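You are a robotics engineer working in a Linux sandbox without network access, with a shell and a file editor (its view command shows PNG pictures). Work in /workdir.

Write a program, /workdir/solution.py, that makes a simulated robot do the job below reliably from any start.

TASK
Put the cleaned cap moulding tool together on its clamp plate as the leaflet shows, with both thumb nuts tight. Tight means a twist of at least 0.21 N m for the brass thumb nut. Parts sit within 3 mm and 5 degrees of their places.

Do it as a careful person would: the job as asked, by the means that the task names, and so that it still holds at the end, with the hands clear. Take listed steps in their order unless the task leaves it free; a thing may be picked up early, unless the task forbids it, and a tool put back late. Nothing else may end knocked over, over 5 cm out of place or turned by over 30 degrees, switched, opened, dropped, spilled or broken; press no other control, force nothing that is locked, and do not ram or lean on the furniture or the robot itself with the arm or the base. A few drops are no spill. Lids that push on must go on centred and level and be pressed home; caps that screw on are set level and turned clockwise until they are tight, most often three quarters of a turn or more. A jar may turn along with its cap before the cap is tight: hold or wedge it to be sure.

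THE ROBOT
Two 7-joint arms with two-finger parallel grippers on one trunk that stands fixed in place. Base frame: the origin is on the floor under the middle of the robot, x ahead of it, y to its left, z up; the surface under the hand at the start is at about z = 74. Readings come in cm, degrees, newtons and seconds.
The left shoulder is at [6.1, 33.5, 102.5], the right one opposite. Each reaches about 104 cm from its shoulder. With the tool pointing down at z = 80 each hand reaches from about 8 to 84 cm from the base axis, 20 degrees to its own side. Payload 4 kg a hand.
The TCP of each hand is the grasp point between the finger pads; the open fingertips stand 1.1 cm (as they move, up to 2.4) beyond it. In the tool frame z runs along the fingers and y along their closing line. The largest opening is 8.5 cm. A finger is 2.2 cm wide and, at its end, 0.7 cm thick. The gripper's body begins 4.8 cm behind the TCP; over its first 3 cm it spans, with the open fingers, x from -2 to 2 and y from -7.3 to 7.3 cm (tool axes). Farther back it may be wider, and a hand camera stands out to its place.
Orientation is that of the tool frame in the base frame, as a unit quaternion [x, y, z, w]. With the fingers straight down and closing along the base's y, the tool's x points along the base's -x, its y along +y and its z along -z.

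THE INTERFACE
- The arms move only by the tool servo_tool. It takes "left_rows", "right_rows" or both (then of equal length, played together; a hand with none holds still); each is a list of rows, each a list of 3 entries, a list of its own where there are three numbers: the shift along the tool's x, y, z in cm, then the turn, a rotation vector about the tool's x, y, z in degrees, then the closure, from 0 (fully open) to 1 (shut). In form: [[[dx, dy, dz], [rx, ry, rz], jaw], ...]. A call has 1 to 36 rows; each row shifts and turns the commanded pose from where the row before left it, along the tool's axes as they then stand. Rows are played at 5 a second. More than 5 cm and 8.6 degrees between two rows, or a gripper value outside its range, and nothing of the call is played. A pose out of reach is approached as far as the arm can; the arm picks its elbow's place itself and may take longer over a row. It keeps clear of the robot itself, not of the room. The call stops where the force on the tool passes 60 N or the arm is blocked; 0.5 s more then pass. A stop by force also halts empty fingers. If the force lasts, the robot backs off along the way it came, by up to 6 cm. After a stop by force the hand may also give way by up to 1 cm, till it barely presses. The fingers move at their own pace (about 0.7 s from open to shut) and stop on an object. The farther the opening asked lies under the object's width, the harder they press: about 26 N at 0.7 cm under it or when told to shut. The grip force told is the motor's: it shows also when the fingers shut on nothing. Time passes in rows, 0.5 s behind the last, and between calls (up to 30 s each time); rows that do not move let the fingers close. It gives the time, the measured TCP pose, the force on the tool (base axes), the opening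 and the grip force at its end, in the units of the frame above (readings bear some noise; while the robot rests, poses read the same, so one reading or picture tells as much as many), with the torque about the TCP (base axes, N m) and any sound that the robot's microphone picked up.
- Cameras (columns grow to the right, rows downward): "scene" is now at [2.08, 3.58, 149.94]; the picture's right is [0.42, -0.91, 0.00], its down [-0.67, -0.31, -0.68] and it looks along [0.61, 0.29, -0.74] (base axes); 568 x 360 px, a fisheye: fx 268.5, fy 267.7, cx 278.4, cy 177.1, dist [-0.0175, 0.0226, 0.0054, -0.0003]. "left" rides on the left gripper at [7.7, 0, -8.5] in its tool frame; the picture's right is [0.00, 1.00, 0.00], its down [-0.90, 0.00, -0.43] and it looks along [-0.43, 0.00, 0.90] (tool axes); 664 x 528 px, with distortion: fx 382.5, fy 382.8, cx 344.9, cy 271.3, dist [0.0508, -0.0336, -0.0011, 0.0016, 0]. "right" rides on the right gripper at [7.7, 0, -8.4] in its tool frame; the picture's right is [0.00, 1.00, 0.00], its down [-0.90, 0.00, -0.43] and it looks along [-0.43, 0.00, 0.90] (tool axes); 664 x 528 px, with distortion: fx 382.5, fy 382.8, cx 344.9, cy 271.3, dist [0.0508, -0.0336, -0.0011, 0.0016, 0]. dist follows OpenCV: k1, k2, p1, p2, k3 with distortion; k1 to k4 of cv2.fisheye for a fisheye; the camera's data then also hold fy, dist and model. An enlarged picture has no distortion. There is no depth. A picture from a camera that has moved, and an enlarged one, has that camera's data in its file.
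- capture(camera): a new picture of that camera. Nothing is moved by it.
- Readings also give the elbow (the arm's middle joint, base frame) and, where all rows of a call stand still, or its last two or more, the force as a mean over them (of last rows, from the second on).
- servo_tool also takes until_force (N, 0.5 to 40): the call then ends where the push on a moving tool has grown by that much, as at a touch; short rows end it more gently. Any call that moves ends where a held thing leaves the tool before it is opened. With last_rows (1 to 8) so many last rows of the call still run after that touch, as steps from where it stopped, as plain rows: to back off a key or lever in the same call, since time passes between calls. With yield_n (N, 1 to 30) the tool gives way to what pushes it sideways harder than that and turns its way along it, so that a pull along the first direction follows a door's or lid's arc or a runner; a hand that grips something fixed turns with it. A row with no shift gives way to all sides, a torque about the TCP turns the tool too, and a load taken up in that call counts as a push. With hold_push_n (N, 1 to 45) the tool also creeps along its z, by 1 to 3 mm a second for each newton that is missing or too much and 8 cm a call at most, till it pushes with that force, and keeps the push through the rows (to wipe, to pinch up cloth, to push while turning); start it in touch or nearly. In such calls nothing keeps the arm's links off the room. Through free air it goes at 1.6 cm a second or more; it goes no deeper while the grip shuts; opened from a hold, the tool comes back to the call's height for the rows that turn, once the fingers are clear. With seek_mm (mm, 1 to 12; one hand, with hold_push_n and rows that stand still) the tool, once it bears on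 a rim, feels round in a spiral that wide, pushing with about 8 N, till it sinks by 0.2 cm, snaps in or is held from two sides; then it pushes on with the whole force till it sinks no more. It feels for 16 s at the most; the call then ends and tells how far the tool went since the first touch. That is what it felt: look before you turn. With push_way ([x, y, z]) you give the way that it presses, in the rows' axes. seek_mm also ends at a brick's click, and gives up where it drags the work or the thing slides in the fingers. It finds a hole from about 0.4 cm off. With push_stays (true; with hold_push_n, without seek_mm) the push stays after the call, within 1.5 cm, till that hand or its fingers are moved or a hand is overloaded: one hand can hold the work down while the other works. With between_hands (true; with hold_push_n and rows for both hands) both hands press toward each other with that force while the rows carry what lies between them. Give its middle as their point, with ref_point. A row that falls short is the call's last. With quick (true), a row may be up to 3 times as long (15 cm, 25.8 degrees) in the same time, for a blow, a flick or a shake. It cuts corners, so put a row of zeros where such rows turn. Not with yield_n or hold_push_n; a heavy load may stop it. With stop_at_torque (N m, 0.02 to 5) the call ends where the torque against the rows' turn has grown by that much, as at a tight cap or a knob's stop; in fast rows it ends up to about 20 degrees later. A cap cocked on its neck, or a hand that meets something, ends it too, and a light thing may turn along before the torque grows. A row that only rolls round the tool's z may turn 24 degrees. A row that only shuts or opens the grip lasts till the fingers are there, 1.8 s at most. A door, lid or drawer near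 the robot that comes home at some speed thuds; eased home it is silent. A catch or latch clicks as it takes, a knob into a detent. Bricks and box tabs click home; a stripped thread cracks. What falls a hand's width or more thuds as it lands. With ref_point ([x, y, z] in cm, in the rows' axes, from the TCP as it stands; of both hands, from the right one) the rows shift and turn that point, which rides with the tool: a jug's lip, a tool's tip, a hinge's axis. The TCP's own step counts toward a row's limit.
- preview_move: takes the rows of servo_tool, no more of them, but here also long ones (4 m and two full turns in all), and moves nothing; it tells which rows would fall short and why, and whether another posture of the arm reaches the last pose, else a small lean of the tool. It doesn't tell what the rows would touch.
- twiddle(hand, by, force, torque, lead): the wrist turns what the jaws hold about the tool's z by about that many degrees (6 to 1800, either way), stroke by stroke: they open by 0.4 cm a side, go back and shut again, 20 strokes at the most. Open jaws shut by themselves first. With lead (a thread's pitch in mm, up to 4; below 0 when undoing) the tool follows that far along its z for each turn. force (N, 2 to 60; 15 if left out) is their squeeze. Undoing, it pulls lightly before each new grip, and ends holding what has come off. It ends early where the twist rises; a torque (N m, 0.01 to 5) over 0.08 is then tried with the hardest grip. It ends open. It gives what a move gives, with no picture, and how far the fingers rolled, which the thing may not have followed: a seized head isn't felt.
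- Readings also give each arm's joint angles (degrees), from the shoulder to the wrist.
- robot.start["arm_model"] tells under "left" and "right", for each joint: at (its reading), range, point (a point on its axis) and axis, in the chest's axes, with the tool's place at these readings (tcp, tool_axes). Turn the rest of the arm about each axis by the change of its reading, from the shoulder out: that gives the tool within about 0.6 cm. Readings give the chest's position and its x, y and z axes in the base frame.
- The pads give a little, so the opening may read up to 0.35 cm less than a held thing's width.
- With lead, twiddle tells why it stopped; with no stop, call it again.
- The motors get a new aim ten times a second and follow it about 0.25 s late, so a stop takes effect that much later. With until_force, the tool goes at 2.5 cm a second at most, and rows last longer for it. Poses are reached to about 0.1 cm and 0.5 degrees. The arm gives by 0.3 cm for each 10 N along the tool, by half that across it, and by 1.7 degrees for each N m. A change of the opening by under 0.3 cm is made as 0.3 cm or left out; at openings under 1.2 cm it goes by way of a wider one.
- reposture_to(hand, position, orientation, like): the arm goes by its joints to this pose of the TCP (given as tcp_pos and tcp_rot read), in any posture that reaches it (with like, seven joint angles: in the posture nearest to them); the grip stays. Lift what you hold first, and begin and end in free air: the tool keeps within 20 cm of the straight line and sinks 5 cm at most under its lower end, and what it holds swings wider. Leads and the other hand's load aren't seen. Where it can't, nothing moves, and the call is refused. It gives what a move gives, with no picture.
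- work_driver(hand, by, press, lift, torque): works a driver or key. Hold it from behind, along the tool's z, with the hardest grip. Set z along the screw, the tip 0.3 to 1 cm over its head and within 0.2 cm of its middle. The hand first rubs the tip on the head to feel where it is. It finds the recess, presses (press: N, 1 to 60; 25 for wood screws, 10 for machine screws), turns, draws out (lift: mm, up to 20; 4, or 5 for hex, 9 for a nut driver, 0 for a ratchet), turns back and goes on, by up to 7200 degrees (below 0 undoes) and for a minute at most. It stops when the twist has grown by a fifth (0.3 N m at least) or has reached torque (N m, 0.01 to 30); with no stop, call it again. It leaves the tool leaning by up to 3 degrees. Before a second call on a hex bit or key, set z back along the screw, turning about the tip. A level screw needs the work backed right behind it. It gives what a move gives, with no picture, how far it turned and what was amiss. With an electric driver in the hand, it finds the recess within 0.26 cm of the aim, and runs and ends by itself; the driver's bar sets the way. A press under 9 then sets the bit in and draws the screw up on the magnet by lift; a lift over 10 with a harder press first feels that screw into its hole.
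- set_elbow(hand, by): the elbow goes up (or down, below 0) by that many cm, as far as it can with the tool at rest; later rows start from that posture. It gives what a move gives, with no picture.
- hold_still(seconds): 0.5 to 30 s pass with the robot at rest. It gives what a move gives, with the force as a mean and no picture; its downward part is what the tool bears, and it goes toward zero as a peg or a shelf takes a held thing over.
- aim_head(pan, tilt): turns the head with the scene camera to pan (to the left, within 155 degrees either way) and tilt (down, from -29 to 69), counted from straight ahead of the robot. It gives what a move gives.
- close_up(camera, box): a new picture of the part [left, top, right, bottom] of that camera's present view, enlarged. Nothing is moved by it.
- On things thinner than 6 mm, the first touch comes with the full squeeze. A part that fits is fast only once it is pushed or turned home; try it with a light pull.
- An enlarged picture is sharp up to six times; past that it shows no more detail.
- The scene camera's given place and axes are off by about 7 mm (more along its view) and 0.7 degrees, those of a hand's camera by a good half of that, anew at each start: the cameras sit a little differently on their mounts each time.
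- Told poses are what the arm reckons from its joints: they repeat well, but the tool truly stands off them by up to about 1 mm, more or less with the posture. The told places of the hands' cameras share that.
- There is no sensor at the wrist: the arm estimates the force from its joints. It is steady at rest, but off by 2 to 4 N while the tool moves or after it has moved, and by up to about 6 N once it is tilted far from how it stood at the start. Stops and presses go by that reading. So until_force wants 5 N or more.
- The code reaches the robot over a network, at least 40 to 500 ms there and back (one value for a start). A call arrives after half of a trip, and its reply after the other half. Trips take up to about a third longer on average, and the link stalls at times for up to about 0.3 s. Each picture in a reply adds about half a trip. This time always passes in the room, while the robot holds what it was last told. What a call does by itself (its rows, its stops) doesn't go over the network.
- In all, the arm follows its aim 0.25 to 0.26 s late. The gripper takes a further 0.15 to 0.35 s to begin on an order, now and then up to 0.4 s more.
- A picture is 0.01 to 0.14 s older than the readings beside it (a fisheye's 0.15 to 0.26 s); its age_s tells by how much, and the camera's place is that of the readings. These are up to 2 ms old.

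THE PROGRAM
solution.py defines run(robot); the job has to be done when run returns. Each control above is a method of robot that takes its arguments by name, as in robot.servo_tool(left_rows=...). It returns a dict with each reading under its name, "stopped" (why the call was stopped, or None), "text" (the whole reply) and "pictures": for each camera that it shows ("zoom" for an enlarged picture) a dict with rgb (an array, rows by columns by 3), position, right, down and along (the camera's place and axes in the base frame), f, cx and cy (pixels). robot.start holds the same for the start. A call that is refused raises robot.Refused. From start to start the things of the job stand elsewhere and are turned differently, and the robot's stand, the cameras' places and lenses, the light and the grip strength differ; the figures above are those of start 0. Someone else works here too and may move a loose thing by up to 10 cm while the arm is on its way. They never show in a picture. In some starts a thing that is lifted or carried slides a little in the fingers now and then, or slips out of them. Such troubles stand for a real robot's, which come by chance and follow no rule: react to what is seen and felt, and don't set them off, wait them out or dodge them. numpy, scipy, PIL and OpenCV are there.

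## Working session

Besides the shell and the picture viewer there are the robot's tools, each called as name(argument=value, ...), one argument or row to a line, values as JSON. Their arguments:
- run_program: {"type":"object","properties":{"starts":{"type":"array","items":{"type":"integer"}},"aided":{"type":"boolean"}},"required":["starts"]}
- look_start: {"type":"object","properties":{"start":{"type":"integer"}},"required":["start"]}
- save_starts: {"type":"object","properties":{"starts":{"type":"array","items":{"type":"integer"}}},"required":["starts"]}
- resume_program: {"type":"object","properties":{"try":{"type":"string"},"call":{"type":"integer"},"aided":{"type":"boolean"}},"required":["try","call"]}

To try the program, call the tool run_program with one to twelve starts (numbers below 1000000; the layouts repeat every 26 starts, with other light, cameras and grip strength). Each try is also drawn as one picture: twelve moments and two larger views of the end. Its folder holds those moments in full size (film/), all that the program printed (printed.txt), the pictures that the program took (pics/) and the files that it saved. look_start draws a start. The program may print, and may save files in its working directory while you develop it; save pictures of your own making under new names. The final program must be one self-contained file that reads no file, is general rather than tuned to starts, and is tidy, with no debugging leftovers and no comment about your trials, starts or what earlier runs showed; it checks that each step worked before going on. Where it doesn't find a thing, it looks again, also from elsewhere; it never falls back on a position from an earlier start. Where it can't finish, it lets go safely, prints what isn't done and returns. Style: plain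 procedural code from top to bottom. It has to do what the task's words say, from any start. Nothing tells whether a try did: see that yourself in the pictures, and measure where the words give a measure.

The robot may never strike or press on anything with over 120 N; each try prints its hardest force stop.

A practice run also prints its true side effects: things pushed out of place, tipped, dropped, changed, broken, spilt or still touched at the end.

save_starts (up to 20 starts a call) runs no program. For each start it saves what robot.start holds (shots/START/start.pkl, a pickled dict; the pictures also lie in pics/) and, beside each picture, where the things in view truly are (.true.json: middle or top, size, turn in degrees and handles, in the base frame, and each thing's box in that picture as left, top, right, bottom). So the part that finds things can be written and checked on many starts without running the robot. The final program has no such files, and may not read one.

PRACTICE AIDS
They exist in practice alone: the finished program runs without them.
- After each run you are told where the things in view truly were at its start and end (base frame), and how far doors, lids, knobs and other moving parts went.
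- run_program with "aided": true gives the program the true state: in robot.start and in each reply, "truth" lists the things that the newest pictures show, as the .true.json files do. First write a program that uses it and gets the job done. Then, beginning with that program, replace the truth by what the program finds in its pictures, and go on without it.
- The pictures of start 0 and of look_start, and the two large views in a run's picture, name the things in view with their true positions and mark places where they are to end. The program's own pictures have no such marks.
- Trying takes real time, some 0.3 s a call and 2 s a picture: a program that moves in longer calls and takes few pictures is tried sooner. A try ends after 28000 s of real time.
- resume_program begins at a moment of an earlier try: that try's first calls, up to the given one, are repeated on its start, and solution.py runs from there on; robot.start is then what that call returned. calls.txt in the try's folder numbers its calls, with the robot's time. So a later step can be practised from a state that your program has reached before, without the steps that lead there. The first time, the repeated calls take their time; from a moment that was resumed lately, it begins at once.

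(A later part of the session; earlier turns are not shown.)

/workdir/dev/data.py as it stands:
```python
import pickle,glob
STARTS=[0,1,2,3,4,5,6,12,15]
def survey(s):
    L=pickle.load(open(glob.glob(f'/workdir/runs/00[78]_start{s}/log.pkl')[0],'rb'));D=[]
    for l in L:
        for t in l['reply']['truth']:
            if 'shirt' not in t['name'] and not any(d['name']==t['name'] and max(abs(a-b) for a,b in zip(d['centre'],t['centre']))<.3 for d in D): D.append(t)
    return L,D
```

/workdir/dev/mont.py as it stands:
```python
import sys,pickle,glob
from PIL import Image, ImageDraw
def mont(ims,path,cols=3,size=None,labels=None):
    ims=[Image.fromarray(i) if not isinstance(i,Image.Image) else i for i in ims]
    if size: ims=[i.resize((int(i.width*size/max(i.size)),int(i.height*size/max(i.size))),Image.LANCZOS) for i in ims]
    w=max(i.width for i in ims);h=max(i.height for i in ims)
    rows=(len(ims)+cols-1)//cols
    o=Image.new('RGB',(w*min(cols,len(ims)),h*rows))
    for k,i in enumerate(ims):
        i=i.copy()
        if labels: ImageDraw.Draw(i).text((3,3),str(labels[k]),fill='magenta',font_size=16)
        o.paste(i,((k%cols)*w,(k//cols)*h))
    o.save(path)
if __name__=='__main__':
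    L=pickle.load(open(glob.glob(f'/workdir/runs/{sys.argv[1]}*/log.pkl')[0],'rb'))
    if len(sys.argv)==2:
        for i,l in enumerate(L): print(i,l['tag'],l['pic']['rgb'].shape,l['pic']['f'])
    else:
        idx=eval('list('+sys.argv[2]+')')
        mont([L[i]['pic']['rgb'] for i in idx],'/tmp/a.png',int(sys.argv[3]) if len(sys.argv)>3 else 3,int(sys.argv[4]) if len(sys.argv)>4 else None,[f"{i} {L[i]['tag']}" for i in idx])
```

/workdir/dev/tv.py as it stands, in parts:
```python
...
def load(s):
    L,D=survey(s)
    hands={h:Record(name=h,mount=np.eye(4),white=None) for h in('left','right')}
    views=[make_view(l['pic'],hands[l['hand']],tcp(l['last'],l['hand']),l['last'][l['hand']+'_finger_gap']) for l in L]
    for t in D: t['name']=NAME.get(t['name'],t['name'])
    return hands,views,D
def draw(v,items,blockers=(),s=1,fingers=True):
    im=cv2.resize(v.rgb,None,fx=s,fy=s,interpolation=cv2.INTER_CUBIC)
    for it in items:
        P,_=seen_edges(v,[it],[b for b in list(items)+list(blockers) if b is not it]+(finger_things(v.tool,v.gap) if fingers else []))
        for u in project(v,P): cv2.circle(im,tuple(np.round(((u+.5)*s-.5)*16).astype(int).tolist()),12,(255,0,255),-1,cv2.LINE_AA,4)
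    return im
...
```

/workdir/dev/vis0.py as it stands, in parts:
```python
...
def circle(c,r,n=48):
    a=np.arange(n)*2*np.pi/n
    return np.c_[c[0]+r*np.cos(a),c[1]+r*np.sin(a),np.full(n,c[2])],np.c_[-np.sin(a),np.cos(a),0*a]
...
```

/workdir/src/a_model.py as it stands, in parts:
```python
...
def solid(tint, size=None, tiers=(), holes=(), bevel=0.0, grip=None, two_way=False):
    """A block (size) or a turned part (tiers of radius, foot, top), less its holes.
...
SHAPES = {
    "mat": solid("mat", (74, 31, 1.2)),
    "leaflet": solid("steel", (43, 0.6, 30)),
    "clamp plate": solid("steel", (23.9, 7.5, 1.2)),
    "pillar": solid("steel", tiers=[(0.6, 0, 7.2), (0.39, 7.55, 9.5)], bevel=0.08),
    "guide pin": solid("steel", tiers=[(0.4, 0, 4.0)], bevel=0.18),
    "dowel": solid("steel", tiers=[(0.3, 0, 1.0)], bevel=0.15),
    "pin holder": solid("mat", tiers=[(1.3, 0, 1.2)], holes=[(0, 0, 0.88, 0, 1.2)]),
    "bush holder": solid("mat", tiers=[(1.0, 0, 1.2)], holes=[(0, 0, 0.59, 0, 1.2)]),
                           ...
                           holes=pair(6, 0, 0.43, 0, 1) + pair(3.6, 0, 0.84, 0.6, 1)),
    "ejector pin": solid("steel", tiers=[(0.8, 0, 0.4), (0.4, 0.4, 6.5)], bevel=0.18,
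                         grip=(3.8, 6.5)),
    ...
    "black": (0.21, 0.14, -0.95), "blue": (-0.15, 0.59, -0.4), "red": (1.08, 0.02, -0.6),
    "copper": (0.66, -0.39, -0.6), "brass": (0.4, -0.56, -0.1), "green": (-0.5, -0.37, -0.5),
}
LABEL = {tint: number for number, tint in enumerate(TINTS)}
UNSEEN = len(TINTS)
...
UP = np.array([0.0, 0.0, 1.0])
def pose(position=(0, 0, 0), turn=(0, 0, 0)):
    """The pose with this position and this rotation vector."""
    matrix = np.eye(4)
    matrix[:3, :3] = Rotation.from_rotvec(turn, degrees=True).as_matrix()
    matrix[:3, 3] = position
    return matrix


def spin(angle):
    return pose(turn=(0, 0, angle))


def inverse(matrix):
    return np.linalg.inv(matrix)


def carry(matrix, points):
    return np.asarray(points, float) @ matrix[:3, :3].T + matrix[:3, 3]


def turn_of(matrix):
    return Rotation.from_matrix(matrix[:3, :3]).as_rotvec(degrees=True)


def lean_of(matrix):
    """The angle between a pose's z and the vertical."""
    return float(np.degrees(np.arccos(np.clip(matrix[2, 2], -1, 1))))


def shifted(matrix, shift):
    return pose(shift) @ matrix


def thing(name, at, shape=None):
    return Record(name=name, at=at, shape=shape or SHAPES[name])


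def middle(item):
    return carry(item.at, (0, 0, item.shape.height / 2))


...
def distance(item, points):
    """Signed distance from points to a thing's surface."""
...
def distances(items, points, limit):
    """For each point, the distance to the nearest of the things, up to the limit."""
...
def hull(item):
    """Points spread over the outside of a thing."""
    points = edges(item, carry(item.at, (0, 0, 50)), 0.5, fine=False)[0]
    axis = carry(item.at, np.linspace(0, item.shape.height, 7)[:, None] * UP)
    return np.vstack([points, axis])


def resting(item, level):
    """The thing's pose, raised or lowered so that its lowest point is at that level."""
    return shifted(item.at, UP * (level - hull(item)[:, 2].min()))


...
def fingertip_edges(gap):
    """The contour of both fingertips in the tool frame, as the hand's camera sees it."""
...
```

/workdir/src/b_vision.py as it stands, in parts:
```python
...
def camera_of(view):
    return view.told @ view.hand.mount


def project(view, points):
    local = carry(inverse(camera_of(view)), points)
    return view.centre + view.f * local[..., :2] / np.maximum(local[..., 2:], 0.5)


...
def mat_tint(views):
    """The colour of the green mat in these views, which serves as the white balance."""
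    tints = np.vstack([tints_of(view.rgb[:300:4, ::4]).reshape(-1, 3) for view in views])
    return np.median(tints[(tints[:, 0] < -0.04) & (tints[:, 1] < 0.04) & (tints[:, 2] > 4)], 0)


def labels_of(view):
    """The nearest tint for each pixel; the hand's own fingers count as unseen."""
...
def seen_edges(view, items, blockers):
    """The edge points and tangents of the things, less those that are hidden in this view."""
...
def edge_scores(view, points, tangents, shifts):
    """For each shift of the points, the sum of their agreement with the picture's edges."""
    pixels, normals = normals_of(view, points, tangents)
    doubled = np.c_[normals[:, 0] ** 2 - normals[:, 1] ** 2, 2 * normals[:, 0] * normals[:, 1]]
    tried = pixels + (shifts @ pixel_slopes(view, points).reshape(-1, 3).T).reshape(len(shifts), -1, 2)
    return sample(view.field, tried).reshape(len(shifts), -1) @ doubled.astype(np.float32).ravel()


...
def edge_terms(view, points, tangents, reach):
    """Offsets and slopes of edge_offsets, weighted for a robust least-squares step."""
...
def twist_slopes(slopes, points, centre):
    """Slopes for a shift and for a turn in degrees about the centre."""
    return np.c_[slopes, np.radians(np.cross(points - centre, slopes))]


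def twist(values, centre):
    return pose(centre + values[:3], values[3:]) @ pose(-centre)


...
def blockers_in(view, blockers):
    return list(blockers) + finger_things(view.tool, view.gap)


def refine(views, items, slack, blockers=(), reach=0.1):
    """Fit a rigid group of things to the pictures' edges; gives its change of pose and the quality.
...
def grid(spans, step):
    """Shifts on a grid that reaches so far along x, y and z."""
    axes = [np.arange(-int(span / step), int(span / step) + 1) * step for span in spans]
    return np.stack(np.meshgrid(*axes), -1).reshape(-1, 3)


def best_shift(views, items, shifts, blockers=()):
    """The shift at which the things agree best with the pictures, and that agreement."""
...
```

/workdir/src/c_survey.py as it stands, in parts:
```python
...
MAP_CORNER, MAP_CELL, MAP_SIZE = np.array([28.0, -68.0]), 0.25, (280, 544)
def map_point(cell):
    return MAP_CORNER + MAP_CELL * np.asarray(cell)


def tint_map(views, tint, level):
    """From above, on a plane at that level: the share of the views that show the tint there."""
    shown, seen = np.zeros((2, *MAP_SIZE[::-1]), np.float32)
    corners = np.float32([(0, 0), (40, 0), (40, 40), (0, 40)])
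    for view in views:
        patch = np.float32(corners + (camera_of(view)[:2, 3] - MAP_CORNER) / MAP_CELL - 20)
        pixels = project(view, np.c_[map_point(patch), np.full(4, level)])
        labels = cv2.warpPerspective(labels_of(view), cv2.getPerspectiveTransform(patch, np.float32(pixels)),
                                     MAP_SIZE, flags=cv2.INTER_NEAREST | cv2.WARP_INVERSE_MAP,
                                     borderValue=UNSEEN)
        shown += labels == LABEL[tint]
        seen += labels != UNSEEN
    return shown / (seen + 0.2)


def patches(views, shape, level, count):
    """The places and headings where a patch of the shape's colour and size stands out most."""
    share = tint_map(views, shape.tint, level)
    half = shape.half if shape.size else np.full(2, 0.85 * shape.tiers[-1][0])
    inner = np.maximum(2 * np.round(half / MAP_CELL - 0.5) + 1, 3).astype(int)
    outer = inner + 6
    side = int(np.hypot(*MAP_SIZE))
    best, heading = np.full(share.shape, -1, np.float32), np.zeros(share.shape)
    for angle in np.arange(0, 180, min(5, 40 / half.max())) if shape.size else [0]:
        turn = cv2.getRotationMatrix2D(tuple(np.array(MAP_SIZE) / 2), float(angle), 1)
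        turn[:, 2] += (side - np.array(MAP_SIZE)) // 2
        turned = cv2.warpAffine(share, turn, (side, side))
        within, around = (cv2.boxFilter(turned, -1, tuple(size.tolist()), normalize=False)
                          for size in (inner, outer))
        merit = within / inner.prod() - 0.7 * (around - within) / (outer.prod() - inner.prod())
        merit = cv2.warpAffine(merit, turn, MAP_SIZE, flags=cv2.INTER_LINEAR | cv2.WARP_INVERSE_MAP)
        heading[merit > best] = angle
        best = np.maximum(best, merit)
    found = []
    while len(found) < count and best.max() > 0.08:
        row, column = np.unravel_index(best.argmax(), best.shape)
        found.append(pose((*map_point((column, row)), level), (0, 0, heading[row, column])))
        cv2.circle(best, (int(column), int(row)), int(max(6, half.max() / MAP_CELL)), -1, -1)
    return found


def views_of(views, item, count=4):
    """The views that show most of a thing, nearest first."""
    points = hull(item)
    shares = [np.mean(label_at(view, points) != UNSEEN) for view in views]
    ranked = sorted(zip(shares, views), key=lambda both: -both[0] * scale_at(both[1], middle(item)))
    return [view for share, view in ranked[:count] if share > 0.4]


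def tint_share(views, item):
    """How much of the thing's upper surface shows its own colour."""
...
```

View /tmp/a.png

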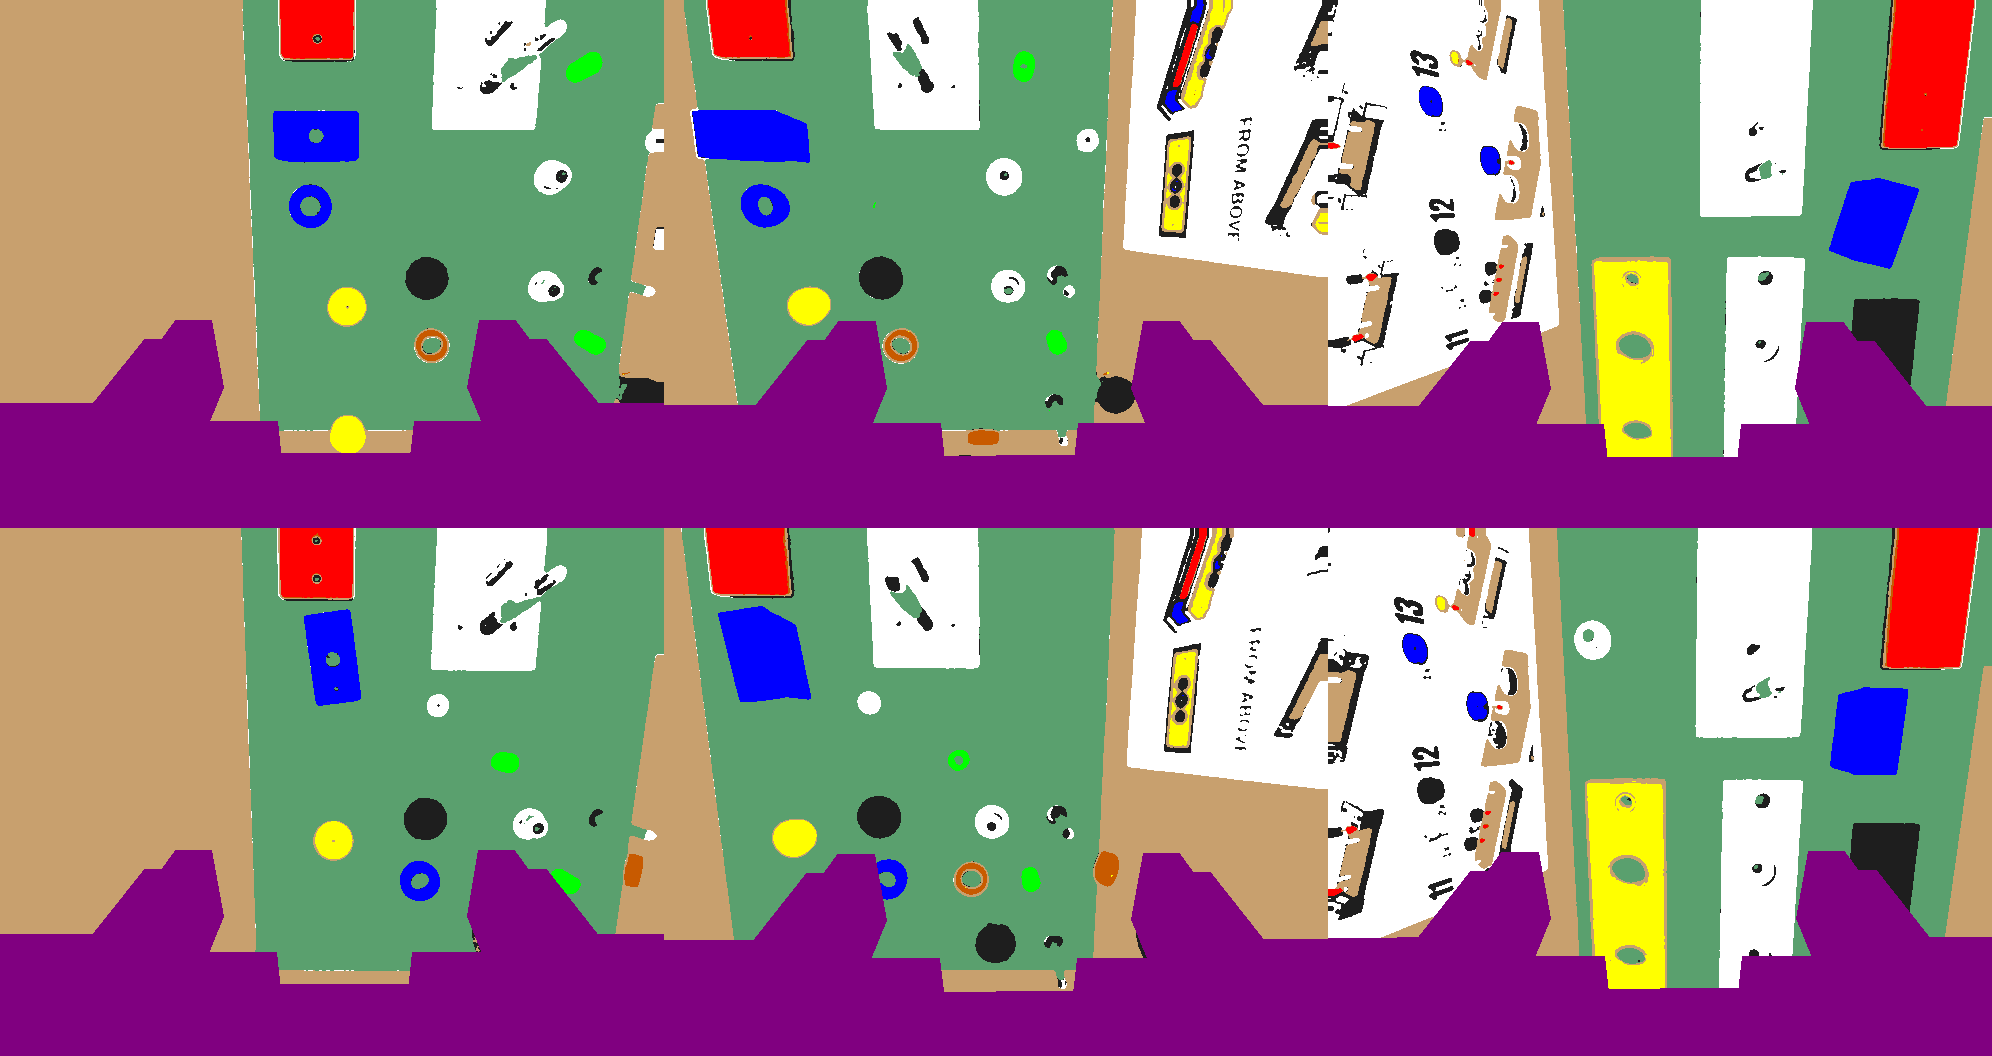

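```bash
cd /workdir/src; python3 - <<'EOF'
s=open('a_model.py').read()
s=s.replace('''"green": (-0.5, -0.37, -0.5),
}''','''"green": (-0.5, -0.37, -0.5),
    "shade": (-0.04, -0.02, -0.8),
}''').replace('solid("mat", tiers','solid("shade", tiers')
open('a_model.py','w').write(s)
EOF
cat >> c_survey.py <<'EOF'
def levels_under(job, place, shape):
    """The heights of the surfaces that a part at this place may rest on."""
    levels = [job.table]
    for item in [job.mat] + job.assembly + [part for part in job.loose if part.shape.size]:
        local = np.abs(carry(inverse(item.at), place)[:2]) - item.shape.half
        if item.shape.size and local.max() < shape.half.min() + 0.5:
            if item is job.mat and local.max() < -shape.radius - 0.5:
                levels = []
            levels.append(item.at[2, 3] + item.shape.height)
    return levels + ([job.table + 1.2 + SPACER] if shape.half[0] > 5 else [])


def stances(shape, upright):
    """The orientations in which to look for a part: the upright ones, or all the others."""
    if shape.size and upright:
        step = 12 / shape.half.max()
        return [spin(angle) for angle in np.arange(-2, 2.1) * step / 2]
    if shape.size:
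        tips = [(180, 0, 0)] if shape.half[0] > 5 else [(90, 0, 0), (0, 90, 0)]
        return [spin(angle) @ pose(turn=tip) for tip in tips for angle in range(0, 180, 4)]
    if upright:
        return [np.eye(4)] + ([] if shape.two_way else [pose(turn=(180, 0, 0))])
    leans = (18, 35, 50, 68, 88) + (() if shape.two_way else (104, 130))
    return [spin(angle) @ pose(turn=(0, lean, 0)) for lean in leans for angle in range(0, 360, 15)]


def with_holder(item):
    """An ejector pin that stands is looked for together with its holder."""
    standing = item.name == "ejector pin" and lean_of(item.at) < 10
    return [item] + ([thing("pin holder", item.at)] if standing else [])


def match(job, views, name, patch, upright):
    """The best pose for that part at a patch, with its merit, or None."""
    shape, tried = SHAPES[name], []
    centred = pose(-UP * shape.height / 2)
    views = views_of(views, thing(name, patch @ pose(-UP * shape.height)))
    if not views:
        return None
    span = 1.0 if upright else 0.8 + shape.radius / 3
    shifts = grid((span, span, 0.15 if upright else 0), 0.12)
    for level in levels_under(job, patch[:3, 3], shape):
        for stance in stances(shape, upright):
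            item = thing(name, patch @ stance @ centred)
            item.at = resting(item, level)
            shift, score = best_shift(views, with_holder(item), shifts)
            tried.append((score, thing(name, shifted(item.at, shift))))
    best = None
    for _, item in sorted(tried, key=lambda both: -both[0])[:2 if upright else 6]:
        lean = 0.2 if upright or shape.size else 6
        for _ in range(1 if upright else 2):
            change, score = refine(views, with_holder(item), (0.3, 0.3, 0.1, lean, lean, 3), reach=0.25)
            item.at = change @ item.at
        item.score, item.share = score, tint_share(views, item)
        item.merit = score * min(1, 0.3 + 1.4 * item.share)
        if best is None or item.merit > best.merit:
            best = item
    return best


def find(job, views, name, count, others):
    """Up to so many parts of that name, clear of the other things, the surest first."""
    shape, found = SHAPES[name], []
    candidates = patches(views, shape, job.table + 1.1 + shape.height * 0.9, 3 * count + 6)
    for upright in (True, False):
        for patch in candidates:
            taken = others + [item for item in found if item.merit > SURE]
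            if len(taken) - len(others) >= count:
                break
            spot = carry(patch, [(0, 0, -0.3), (0, 0, -shape.height / 2)])
            if distances(taken, spot, 1).max() > 0.35:
                item = match(job, views, name, patch, upright)
                if item and item.merit > LIKELY and distances(others, hull(item), 1).min() > -0.25:
                    found.append(item)
    chosen = []
    for item in sorted(found, key=lambda item: -item.merit):
        if all(np.linalg.norm(middle(item) - middle(other)) > 1.5 for other in chosen):
            chosen.append(item)
    return chosen[:count]


def find_mat(views, table):
    green = tint_map(views, "mat", table + 1.2) + tint_map(views, "shade", table + 1.2) > 0.6
    green = cv2.morphologyEx(green.astype(np.uint8), cv2.MORPH_OPEN, np.ones((3, 3)))
    count, parts, sizes, _ = cv2.connectedComponentsWithStats(green)
    cells = np.argwhere(np.isin(parts, [n for n in range(1, count) if sizes[n, 4] > 400]))
    centre, (a, b), angle = cv2.minAreaRect(np.float32(cells[:, ::-1]))
    return thing("mat", pose((*map_point(centre), table), (0, 0, angle if a > b else angle + 90)))


def find_leaflet(job, views):
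    """The leaflet, from the white strip where it stands behind the mat, as a list of one or none."""
    cells = np.argwhere(cv2.erode(tint_map(views, "steel", job.table), np.ones((3, 3))) > 0.5)
    back = job.mat.at @ spin(0 if job.mat.at[0, 1] > 0 else 180)
    x, y, _ = carry(inverse(back), np.c_[map_point(cells[:, ::-1]), np.full(len(cells), job.table)]).T
    behind = (y > job.mat.shape.half[1] + 0.5) & (y < job.mat.shape.half[1] + 12)
    if behind.sum() < 300:
        return []
    foot = np.percentile(y[behind], 2)
    ends = np.percentile(x[behind & (y < foot + 1.5)], (1, 99))
    return [thing("leaflet", back @ pose((ends.mean(), foot, 0), (-LEAFLET_LEAN, 0, 0)))]


def find_cloth(job, views):
    """Large blue heaps beside the mat, covered by stepped mounds."""
    blue = (tint_map(views, "blue", job.table + 2) > 0.6).astype(np.uint8)
    depth = cv2.distanceTransform(cv2.morphologyEx(blue, cv2.MORPH_CLOSE, np.ones((3, 3))),
                                  cv2.DIST_L2, 5) * MAP_CELL
    mounds = []
    while len(mounds) < 14 and depth.max() > 2:
        row, column = np.unravel_index(depth.argmax(), depth.shape)
        radius, place = float(depth[row, column]), (*map_point((column, row)), job.table)
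        cv2.circle(depth, (int(column), int(row)), int(0.7 * radius / MAP_CELL), 0, -1)
        if distance(job.mat, np.array([place]))[0] > 1:
            tiers = [(radius - inset, 0, top) for inset, top in ((0.3, 2), (1.5, 4.5), (4, 7), (7, 9.5))
                     if radius > inset + 0.4]
            mounds.append(thing("cloth", pose(place), solid("blue", tiers=tiers)))
    return mounds


def align_on_fingers(hand, views):
    """Shift a hand camera's mount so that the fingertips appear where they are."""
    for span, step in ((0.9, 0.075), (0.2, 0.025)):
        shifts, scores = grid((span, span, span), step), 0
        for view in views:
            points, tangents = fingertip_edges(view.gap)
            axes = view.tool[:3, :3]
            scores += edge_scores(view, carry(view.tool, points), tangents @ axes.T, shifts @ axes.T)
        seen = views[0].tool[:3, :3] @ shifts[np.argmax(scores)]
        hand.mount = hand.mount @ pose(-seen @ camera_of(views[0])[:3, :3])


def calibrate(hands, views, landmarks):
    """Solve together for both cameras' mounts and for the places of the landmarks."""
    size = 6 * (len(hands) + len(landmarks))
    slack = [0.5] * 6 * len(hands) + [2, 2, 2, 0.005, 0.005, 3] * len(landmarks)
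    for reach in (8, 7, 6, 5, 4, 3, 3, 2, 2):
        matrix, vector = np.diag(1 / np.array(slack) ** 2), np.zeros(size)
        for view in views:
            points, tangents = fingertip_edges(view.gap)
            curves = [(None, carry(view.tool, points), tangents @ view.tool[:3, :3].T)]
            curves += [(number, *seen_edges(view, [item], blockers_in(view, [])))
                       for number, item in enumerate(landmarks, len(hands))]
            camera, own = camera_of(view), 6 * hands.index(view.hand)
            for number, points, tangents in curves:
                if len(points) < 30:
                    continue
                offsets, slopes = edge_terms(view, points, tangents, reach)
                rows = np.zeros((len(points), size))
                in_base = -twist_slopes(slopes, points, camera[:3, 3])
                rows[:, own:own + 6] = in_base @ np.kron(np.eye(2), camera[:3, :3])
                if number:
                    centre = middle(landmarks[number - len(hands)])
                    rows[:, 6 * number:6 * number + 6] = twist_slopes(slopes, points, centre)
                matrix += rows.T @ rows
                vector += rows.T @ offsets
        steps = np.linalg.solve(matrix, vector).reshape(-1, 6)
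        for hand, step in zip(hands, steps):
            hand.mount = hand.mount @ pose(step[:3], step[3:])
        for item, step in zip(landmarks, steps[len(hands):]):
            item.at = twist(step, middle(item)) @ item.at


EOF
sed -i 's/^MAP_CORNER, MAP_CELL, MAP_SIZE = .*/&\nSURE, LIKELY = 0.42, 0.25  # merit of a match\nSPACER = 0.8  # the plates wait on spacers of this height\nLEAFLET_LEAN = 24/' c_survey.py
cd ../dev; cat > t2.py <<'EOF'
from tv import *
C=pickle.load(open('cal1.pkl','rb'))
out={}
for s in eval(sys.argv[1]):
    t=time.time();hands,views,D=load(s)
    for h in hands.values():
        own=[v for v in views if v.hand is h];h.white=mat_tint(own);align_on_fingers(h,own)
    job=Record(table=74.,assembly=[],loose=[]);job.mat=find_mat(views,job.table);t1=time.time()
    marks=[]
    for name in('retainer plate','cavity plate','ejector plate','core plate','clamp plate'):
        marks+=find(job,views,name,1,marks)
    t2=time.time()
    calibrate(list(hands.values()),views,marks);t3=time.time()
    print(s,'mat',job.mat.at[:3,3],turn_of(job.mat.at)[2].round(2),'t %.1f %.1f %.1f'%(t1-t,t2-t1,t3-t2))
    for m in marks:
        e=[middle(m)-d['centre'] for d in D if d['name']==m.name]
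        print('   ',m.name[:8],'%.2f %.2f'%(m.score,m.share),e[0] if e else m.at[:3,3],(turn_of(m.at)[2]-90).round(2),end=';')
    print()
    for n,h in hands.items():
        print('   ',n,h.mount[:3,3],turn_of(h.mount),(h.mount[:3,3]-C[s,n][:3,3],turn_of(h.mount)-turn_of(C[s,n])) if (s,n) in C else '')
    pickle.dump(({n:(h.mount,h.white) for n,h in hands.items()},job,marks),open(f'/tmp/cal{s}.pkl','wb'))
EOF
OMP_NUM_THREADS=1 python3 t2.py "[0,1,6]"
```

```text
0 mat [62.12  3.   74.  ] 90.0 t 3.8 3.1 1.6
    retainer 0.80 0.99 [-0.02  0.03  0.  ] 0.03;    cavity p 0.79 0.87 [-0.02  0.04 -0.09] -0.04;    ejector  0.77 0.87 [-0.04  0.03 -0.02] 0.03;    core pla 0.84 0.96 [-0.05  0.03 -0.05] 0.03;    clamp pl 0.81 0.95 [-0.04  0.04 -4.81] 0.05;
    left [-0.08  0.35 -0.49] [-0.11 -0.29 -0.49] (array([-0.03,  0.14,  0.01]), array([0.18, 0.21, 0.05]))
    right [-0.34  0.25  0.36] [ 0.39 -0.02  0.11] (array([0.01, 0.1 , 0.03]), array([ 0.13, -0.12, -0.2 ]))
1 mat [62.25  3.   74.  ] 90.0 t 2.9 3.0 1.6
    retainer 0.74 0.99 [-0.05 -0.    0.02] -0.13;    cavity p 0.76 0.84 [-0.04 -0.01 -0.03] -0.03;    ejector  0.74 0.78 [-0.03 -0.01 -0.  ] -0.03;    core pla 0.76 0.98 [-0.04 -0.02 -0.04] -0.07;    clamp pl 0.84 0.92 [-0.08 -0.02 -4.81] -0.07;
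    left [-0.1   0.3  -0.43] [-0.35  0.02  0.43] (array([-0.07,  0.06,  0.02]), array([0.07, 0.1 , 0.16]))
    right [-0.03 -0.46  0.47] [-0.49 -0.17  0.1 ] (array([ 0.1 ,  0.06, -0.02]), array([ 0.14, -0.15, -0.02]))
6 mat [62.25  3.12 74.  ] 90.0 t 2.8 3.1 1.6
    retainer 0.79 0.99 [-0.01 -0.02 -0.04] -0.06;    cavity p 0.80 0.89 [-0.01 -0.02 -0.08] -0.01;    ejector  0.82 0.99 [-0.   -0.02 -0.07] -0.07;    core pla 0.80 0.97 [-0.01 -0.02 -0.08] -0.02;    clamp pl 0.78 0.94 [-0.05 -0.01 -4.82] 0.01;
    left [-0.07 -0.17 -0.19] [0.05 0.06 0.32] (array([-0.04,  0.06,  0.02]), array([0.14, 0.09, 0.04]))
    right [-0.06  0.12 -0.64] [ 0.02  0.33 -0.04] (array([ 0.13, -0.06, -0.01]), array([-0.25, -0.19, -0.24]))
```

```bash
cd /workdir/dev
OMP_NUM_THREADS=1 python3 t2.py "[2,3,4,5,12,15]" | grep -v '^    [lr][ei][fg]' | cut -c1-260
cat > t3.py <<'EOF'
from tv import *
def setup(s):
    hands,views,D=load(s)
    H,job,marks=pickle.load(open(f'/tmp/cal{s}.pkl','rb'))
    for n,h in hands.items(): h.mount,h.white=H[n]
    clamp=marks[-1];job.table=clamp.at[2,3]-1.2;job.mat.at[2,3]=job.table
    job.assembly=[clamp]+[thing(n,clamp.at@pose(p)) for n,p in POSTS];job.loose=marks[:-1]
    job.around=find_leaflet(job,views)+find_cloth(job,views)
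    return hands,views,D,job
if __name__=='__main__':
  for s in eval(sys.argv[1]):
    hands,views,D,job=setup(s)
    print(s,'leaflet',job.around[0].at[:3,3],len(job.around))
    for name,n in(('riser block',2),('locating ring',1),('cavity insert',2),('thumb nut',2),('stripper ring',2),('return spring',2),('core insert',2),('sprue bush',1),('ejector pin',2),('bush holder',1)):
        t=time.time();F=find(job,views,name,n,job.assembly+job.loose+job.around);job.loose+=F
        o=''
        for m in F:
            T=[d for d in D if d['name']==name];d=min(T,key=lambda d:np.linalg.norm(middle(m)-d['centre'])) if T else None
            e=np.linalg.norm(middle(m)-d['centre']) if d else -1
            o+=' | %.2f %.2f e%.2f'%(m.score,m.share,e)+(' lean %d/%s'%(lean_of(m.at),d and d.get('tilt')) if lean_of(m.at)>2 or(d and d.get('tilt')) else '')+(' at %s'%middle(m).round(1) if e>.2 or e<0 else '')
        print('   %-14s %.1fs'%(name,time.time()-t),o,'MISSING' if len(F)<n else '')
EOF
OMP_NUM_THREADS=1 python3 t3.py "[0,1,3,6]"
```

```text
2 mat [62.12  2.87 74.  ] 90.0 t 3.2 3.3 1.6
    retainer 0.82 0.99 [-0.01 -0.04 -0.05] 0.0;    cavity p 0.79 0.83 [-0.03 -0.04 -0.05] -0.07;    ejector  0.77 0.72 [-0.02 -0.05 -0.08] -0.03;    core pla 0.79 0.97 [-0.03 -0.05 -0.07] -0.05;    clamp pl 0.79 0.94 [-0.04 -0.03 -4.86] -0.02;
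3 mat [62.15  3.06 74.  ] 89.68 t 2.8 3.0 1.6
    retainer 0.85 0.99 [-0.02 -0.01 -0.05] -0.01;    cavity p 0.79 0.88 [ 0.02  0.01 -0.06] -0.03;    ejector  0.81 0.78 [ 0.01  0.02 -0.04] -0.01;    core pla 0.81 0.97 [ 0.01  0.01 -0.05] -0.05;    clamp pl 0.79 0.91 [-0.05  0.   -4.84] -0.06;
4 mat [67.18  3.1  74.  ] 89.77 t 2.7 3.1 1.6
    retainer 0.71 0.99 [-0.   -0.02 -0.01] -0.04;    cavity p 0.74 0.93 [ 0.04  0.04 -0.14] -0.01;    ejector  0.74 0.99 [-0.01  0.03 -0.05] 0.02;    core pla 0.84 0.96 [ 0.01  0.03 -0.09] -0.03;    clamp pl 0.57 0.91 [-0.   -0.02 -4.84] -0.05;
5 mat [62.25 -6.88 74.  ] 90.0 t 2.7 2.8 1.6
    retainer 0.86 0.99 [ 0.   -0.01 -0.05] 0.11;    cavity p 0.82 0.92 [-0.    0.04 -0.05] 0.11;    ejector  0.75 0.86 [ 0.01  0.01 -0.06] -0.09;    core pla 0.80 0.98 [-0.01  0.02 -0.07] -0.01;    clamp pl 0.90 0.96 [64.16 -6.99 75.17] -0.04;
12 mat [62.12  8.   74.  ] 90.0 t 2.7 2.9 1.6
    retainer 0.81 0.99 [-0.    0.04 -0.01] -0.03;    cavity p 0.84 0.82 [-0.02  0.05 -0.08] -0.01;    ejector  0.74 0.99 [-0.01  0.03 -0.04] 0.05;    core pla 0.82 0.98 [-0.03  0.03 -0.08] 0.07;    clamp pl 0.83 0.96 [-0.05  0.04 -4.77] -0.07;
15 mat [62.12  3.12 74.  ] 90.0 t 2.7 2.9 1.9
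    retainer 0.74 0.99 [ 0.02  0.02 -0.07] -0.14;    cavity p 0.88 0.87 [-0.    0.05 -0.04] 0.01;    ejector  0.78 0.93 [ 0.02  0.03 -0.11] 0.03;    core pla 0.80 0.98 [ 0.01  0.04 -0.07] 0.05;    clamp pl 0.78 0.90 [-0.01  0.02 -4.81] 0.01;
0 leaflet [80.    3.16 73.99] 15
   riser block    0.4s  | 0.90 1.00 e0.09 | 0.88 1.00 e0.07 
   locating ring  0.0s  | 0.87 1.00 e0.08 
   cavity insert  0.1s  | 0.80 0.95 e0.11 | 0.80 0.98 e0.12 
   thumb nut      0.1s  | 0.89 0.67 e0.07 MISSING
   stripper ring  0.1s  | 0.88 0.47 e0.09 | 0.81 0.98 e0.12 
   return spring  0.1s  | 0.82 0.90 e0.16 | 0.80 0.93 e0.15 
   core insert    2.0s  | 0.55 0.68 e49.46 lean 99/0 at [96.2 29.1 75.5] | 0.46 0.99 e21.81 lean 94/0 at [ 91.3 -18.3  75.2] 
   sprue bush     0.1s  | 0.65 0.81 e0.07 
   ejector pin    11.8s  | 0.51 0.67 e42.61 lean 54/0 at [92.2 18.6 76.5] | 0.45 0.75 e31.90 lean 54/0 at [92.3  6.1 76.4] 
   bush holder    6.6s  | 0.47 0.52 e-1.00 lean 27/None at [ 74.1 -30.5  75.9] 
1 leaflet [80.    2.85 73.99] 15
   riser block    0.5s  | 0.88 1.00 e0.03 | 0.87 1.00 e0.05 
   locating ring  0.0s  | 0.89 1.00 e0.11 
   cavity insert  0.1s  | 0.85 0.80 e0.14 | 0.77 0.90 e0.09 lean 179/180 
   thumb nut      0.1s  | 0.89 0.84 e0.08 | 0.81 1.00 e0.07 
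   stripper ring  0.1s  | 0.91 0.67 e0.10 | 0.83 1.00 e0.11 
   return spring  0.1s  | 0.82 0.95 e0.15 | 0.80 0.93 e0.14 
   core insert    3.9s  | 0.52 0.96 e52.02 lean 96/0 at [96.5 29.4 75.4] | 0.49 1.00 e22.41 lean 89/0 at [ 92.  -18.8  75.4] 
   sprue bush     0.1s  | 0.68 0.93 e0.07 
   ejector pin    24.0s  | 0.47 0.90 e15.70 lean 34/0 at [ 88.6 -14.3  77.1] | 0.47 0.47 e31.23 lean 129/0 at [79.4 10.9 77.7] 
   bush holder    10.3s  | 0.50 0.52 e-1.00 lean 31/None at [ 74.  -30.6  76.1] 
3 leaflet [80.36  5.   73.96] 15
   riser block    0.4s  | 0.88 1.00 e0.05 | 0.86 1.00 e0.05 
   locating ring  0.0s  | 0.86 1.00 e0.05 
   cavity insert  0.1s  | 0.79 0.98 e0.04 | 0.76 0.98 e0.09 
   thumb nut      2.6s  | 0.83 0.75 e0.09 | 0.61 1.00 e0.09 lean 49/50 
   stripper ring  1.5s  | 0.86 0.57 e0.07 | 0.64 0.94 e0.19 lean 43/47 
   return spring  0.1s  | 0.77 0.86 e0.12 | 0.75 0.88 e0.12 
   core insert    0.9s  | 0.75 0.93 e0.07 | 0.57 0.99 e31.38 lean 78/0 at [96.6 31.2 75.6] 
   sprue bush     0.1s  | 0.61 0.90 e0.03 
   ejector pin    19.4s  | 0.50 0.67 e43.73 lean 55/0 at [92.3 19.8 76.8] | 0.39 0.50 e31.23 lean 126/0 at [79.8 10.8 77.3] 
   bush holder    10.8s  | 0.38 0.58 e-1.00 lean 95/None at [56.9 27.6 76.2] 
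6 leaflet [80.   23.   73.98] 15
   riser block    0.4s  | 0.88 1.00 e0.07 | 0.86 1.00 e0.08 
   locating ring  0.0s  | 0.85 1.00 e0.05 
   cavity insert  0.1s  | 0.79 0.99 e0.07 | 0.68 0.92 e0.06 lean 0/3 
   thumb nut      0.1s  | 0.86 1.00 e0.04 | 0.84 1.00 e0.03 
   stripper ring  0.1s  | 0.88 0.88 e0.07 | 0.50 0.73 e0.71 lean 0/49 at [ 68.  -34.5  74.5] 
   return spring  0.1s  | 0.77 0.92 e0.09 | 0.72 0.92 e0.11 
   core insert    4.3s  | 0.56 0.99 e37.66 lean 57/0 at [95.4 15.3 75.7] | 0.50 0.39 e23.18 lean 94/0 at [ 93.2 -19.4  75.2] 
   sprue bush     0.1s  | 0.53 0.85 e0.05 
   ejector pin    10.9s  | 0.43 0.67 e35.33 lean 57/0 at [91.7 10.6 76.6] | 0.37 0.83 e19.24 lean 57/0 at [ 91.7 -12.4  76.7] 
   bush holder    11.0s  | 0.43 0.42 e-1.00 lean 28/None at [ 74.  -30.6  76.1] 
```

```bash
cd /workdir/src; python3 - <<'EOF'
s=open('c_survey.py').read()
a=s.index('def tint_map');b=s.index('    half = shape.half if')
s=s[:a]+'''def tint_map(views, tint, level, known=()):
    """From above, on a plane at that level: the share of the views that show the tint there.

    What the known things cover of that tint is left out.
    """
    shown, seen = np.zeros((2, *MAP_SIZE[::-1]), np.float32)
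    corners = np.float32([(0, 0), (40, 0), (40, 40), (0, 40)])
    outlines = [hull(item) for item in known
                if item.name == "leaflet" or tint in (item.shape.tint, "shade")]
    for view in views:
        labels = labels_of(view).copy()
        for points in outlines:
            points = points[carry(inverse(camera_of(view)), points)[:, 2] > 4]
            if len(points) > 2:
                polygon = cv2.convexHull(project(view, points).astype(np.int32))
                cv2.fillConvexPoly(labels, polygon, UNSEEN)
                cv2.polylines(labels, [polygon], True, UNSEEN, 7)
        square = np.float32(corners + (camera_of(view)[:2, 3] - MAP_CORNER) / MAP_CELL - 20)
        pixels = np.float32(project(view, np.c_[map_point(square), np.full(4, level)]))
        labels = cv2.warpPerspective(labels, cv2.getPerspectiveTransform(square, pixels), MAP_SIZE,
                                     flags=cv2.INTER_NEAREST | cv2.WARP_INVERSE_MAP, borderValue=UNSEEN)
        shown += labels == LABEL[tint]
        seen += labels != UNSEEN
    return shown / (seen + 0.7)


def patches(views, shape, level, count, known):
    """The places and headings where a patch of the shape's colour and size stands out most."""
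    share = tint_map(views, shape.tint, level, known)
'''+s[b:]
s=s.replace("3 * count + 6)","3 * count + 6, others)")
s=s.replace("    for upright in (True, False):\n        for patch in candidates:","    for upright in (True, False) if shape.grip else (True,):\n        for patch in candidates:")
s=s.replace("SURE, LIKELY = 0.42, 0.25","SURE, LIKELY = 0.58, 0.3")
s=s.replace('''    green = tint_map(views, "mat", table + 1.2) + tint_map(views, "shade", table + 1.2) > 0.6''','''    green = tint_map(views, "mat", table + 1.2) + tint_map(views, "shade", table + 1.2) > 0.5''')
s=s.replace('table + 2) > 0.6','table + 2) > 0.5')
a=s.index('    cells = np.argwhere(cv2.erode');b=s.index('def find_cloth')
s=s[:a]+'''    back = job.mat.at @ spin(0 if job.mat.at[0, 1] > 0 else 180)
    cells = np.moveaxis(np.mgrid[:MAP_SIZE[1], :MAP_SIZE[0]][::-1], 0, -1)
    x, y = np.moveaxis((map_point(cells) - back[:2, 3]) @ back[:2, :2], -1, 0)
    behind = np.abs(y - job.mat.shape.half[1] - 6.5) < 6
    white = behind & (tint_map(views, "steel", job.table) > 0.45)
    white = cv2.morphologyEx(white.astype(np.uint8), cv2.MORPH_CLOSE, np.ones((5, 5)))
    count, parts, sizes, _ = cv2.connectedComponentsWithStats(white)
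    merits = [sizes[n, 4] * (abs(x[parts == n].mean()) < 25) for n in range(1, count)]
    if max(merits, default=0) < 500:
        return []
    sheet = parts == 1 + np.argmax(merits)
    foot = np.percentile(y[sheet], 1.5)
    ends = np.percentile(x[sheet & (y < foot + 1.5)], (1, 99))
    return [thing("leaflet", back @ pose((ends.mean(), foot, 0), (-LEAFLET_LEAN, 0, 0)))]


'''+s[b:]
open('c_survey.py','w').write(s)
EOF
cd ../dev; OMP_NUM_THREADS=1 python3 t3.py "[0,3,6]"; cat > t4.py <<'EOF'
from t3 import *
hands,views,D,job=setup(3)
lf=job.around[0]
mont([draw(views[i],job.around+job.assembly) for i in(4,5,6,7,13,14)],'/tmp/a.png',3)
EOF
OMP_NUM_THREADS=1 python3 t4.py
```

```text
0 leaflet [79.75  3.05 73.99] 15
   riser block    0.4s  | 0.90 1.00 e0.09 | 0.88 1.00 e0.07 
   locating ring  0.1s  | 0.87 1.00 e0.08 
   cavity insert  0.1s  | 0.80 0.95 e0.11 | 0.80 0.98 e0.12 
   thumb nut      0.1s  | 0.89 0.67 e0.07 | 0.82 0.70 e0.17 
   stripper ring  0.1s  | 0.88 0.47 e0.09 | 0.81 0.98 e0.12 
   return spring  0.1s  | 0.82 0.90 e0.16 | 0.80 0.93 e0.15 
   core insert    0.2s  | 0.80 0.92 e0.06 | 0.76 0.82 e0.09 
   sprue bush     0.1s  | 0.65 0.81 e0.07 
   ejector pin    15.3s  | 0.57 0.25 e0.06 | 0.38 0.47 e6.86 lean 70/0 at [ 80.3 -18.6  76. ] 
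   bush holder    0.5s  MISSING
3 leaflet [80.1   4.98 73.96] 15
   riser block    0.4s  | 0.88 1.00 e0.05 | 0.86 1.00 e0.05 
   locating ring  0.1s  | 0.86 1.00 e0.05 
   cavity insert  0.1s  | 0.79 0.98 e0.04 | 0.76 0.98 e0.09 
   thumb nut      2.5s  | 0.83 0.75 e0.09 | 0.61 1.00 e0.09 lean 49/50 
   stripper ring  1.3s  | 0.86 0.57 e0.07 | 0.64 0.94 e0.19 lean 43/47 
   return spring  0.1s  | 0.77 0.86 e0.12 | 0.75 0.88 e0.12 
   core insert    0.1s  | 0.75 0.93 e0.07 | 0.68 0.85 e0.04 
   sprue bush     0.1s  | 0.61 0.90 e0.03 
   ejector pin    11.1s  | 0.38 0.64 e9.91 lean 14/0 at [ 83.  -15.8  77.2] | 0.35 0.60 e74.17 lean 19/0 at [48.5 49.8 77.4] 
   bush holder    0.5s  | 0.36 0.40 e-1.00 at [ 74.2 -30.8  75.9] 
6 leaflet [79.75  3.   73.98] 15
   riser block    0.4s  | 0.88 1.00 e0.07 | 0.86 1.00 e0.08 
   locating ring  0.1s  | 0.85 1.00 e0.05 
   cavity insert  0.1s  | 0.79 0.99 e0.07 | 0.68 0.92 e0.06 lean 0/3 
   thumb nut      0.1s  | 0.86 1.00 e0.04 | 0.84 1.00 e0.03 
   stripper ring  1.7s  | 0.88 0.88 e0.07 | 0.63 0.99 e0.04 lean 50/49 
   return spring  0.1s  | 0.77 0.92 e0.09 | 0.72 0.92 e0.11 
   core insert    0.1s  | 0.78 0.95 e0.09 | 0.70 0.91 e0.06 
   sprue bush     6.7s  | 0.53 0.85 e0.05 
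   ejector pin    10.9s  | 0.52 0.29 e0.04 | 0.38 0.42 e72.48 lean 78/0 at [78.9 52.4 75.9] 
   bush holder    0.5s  MISSING
```

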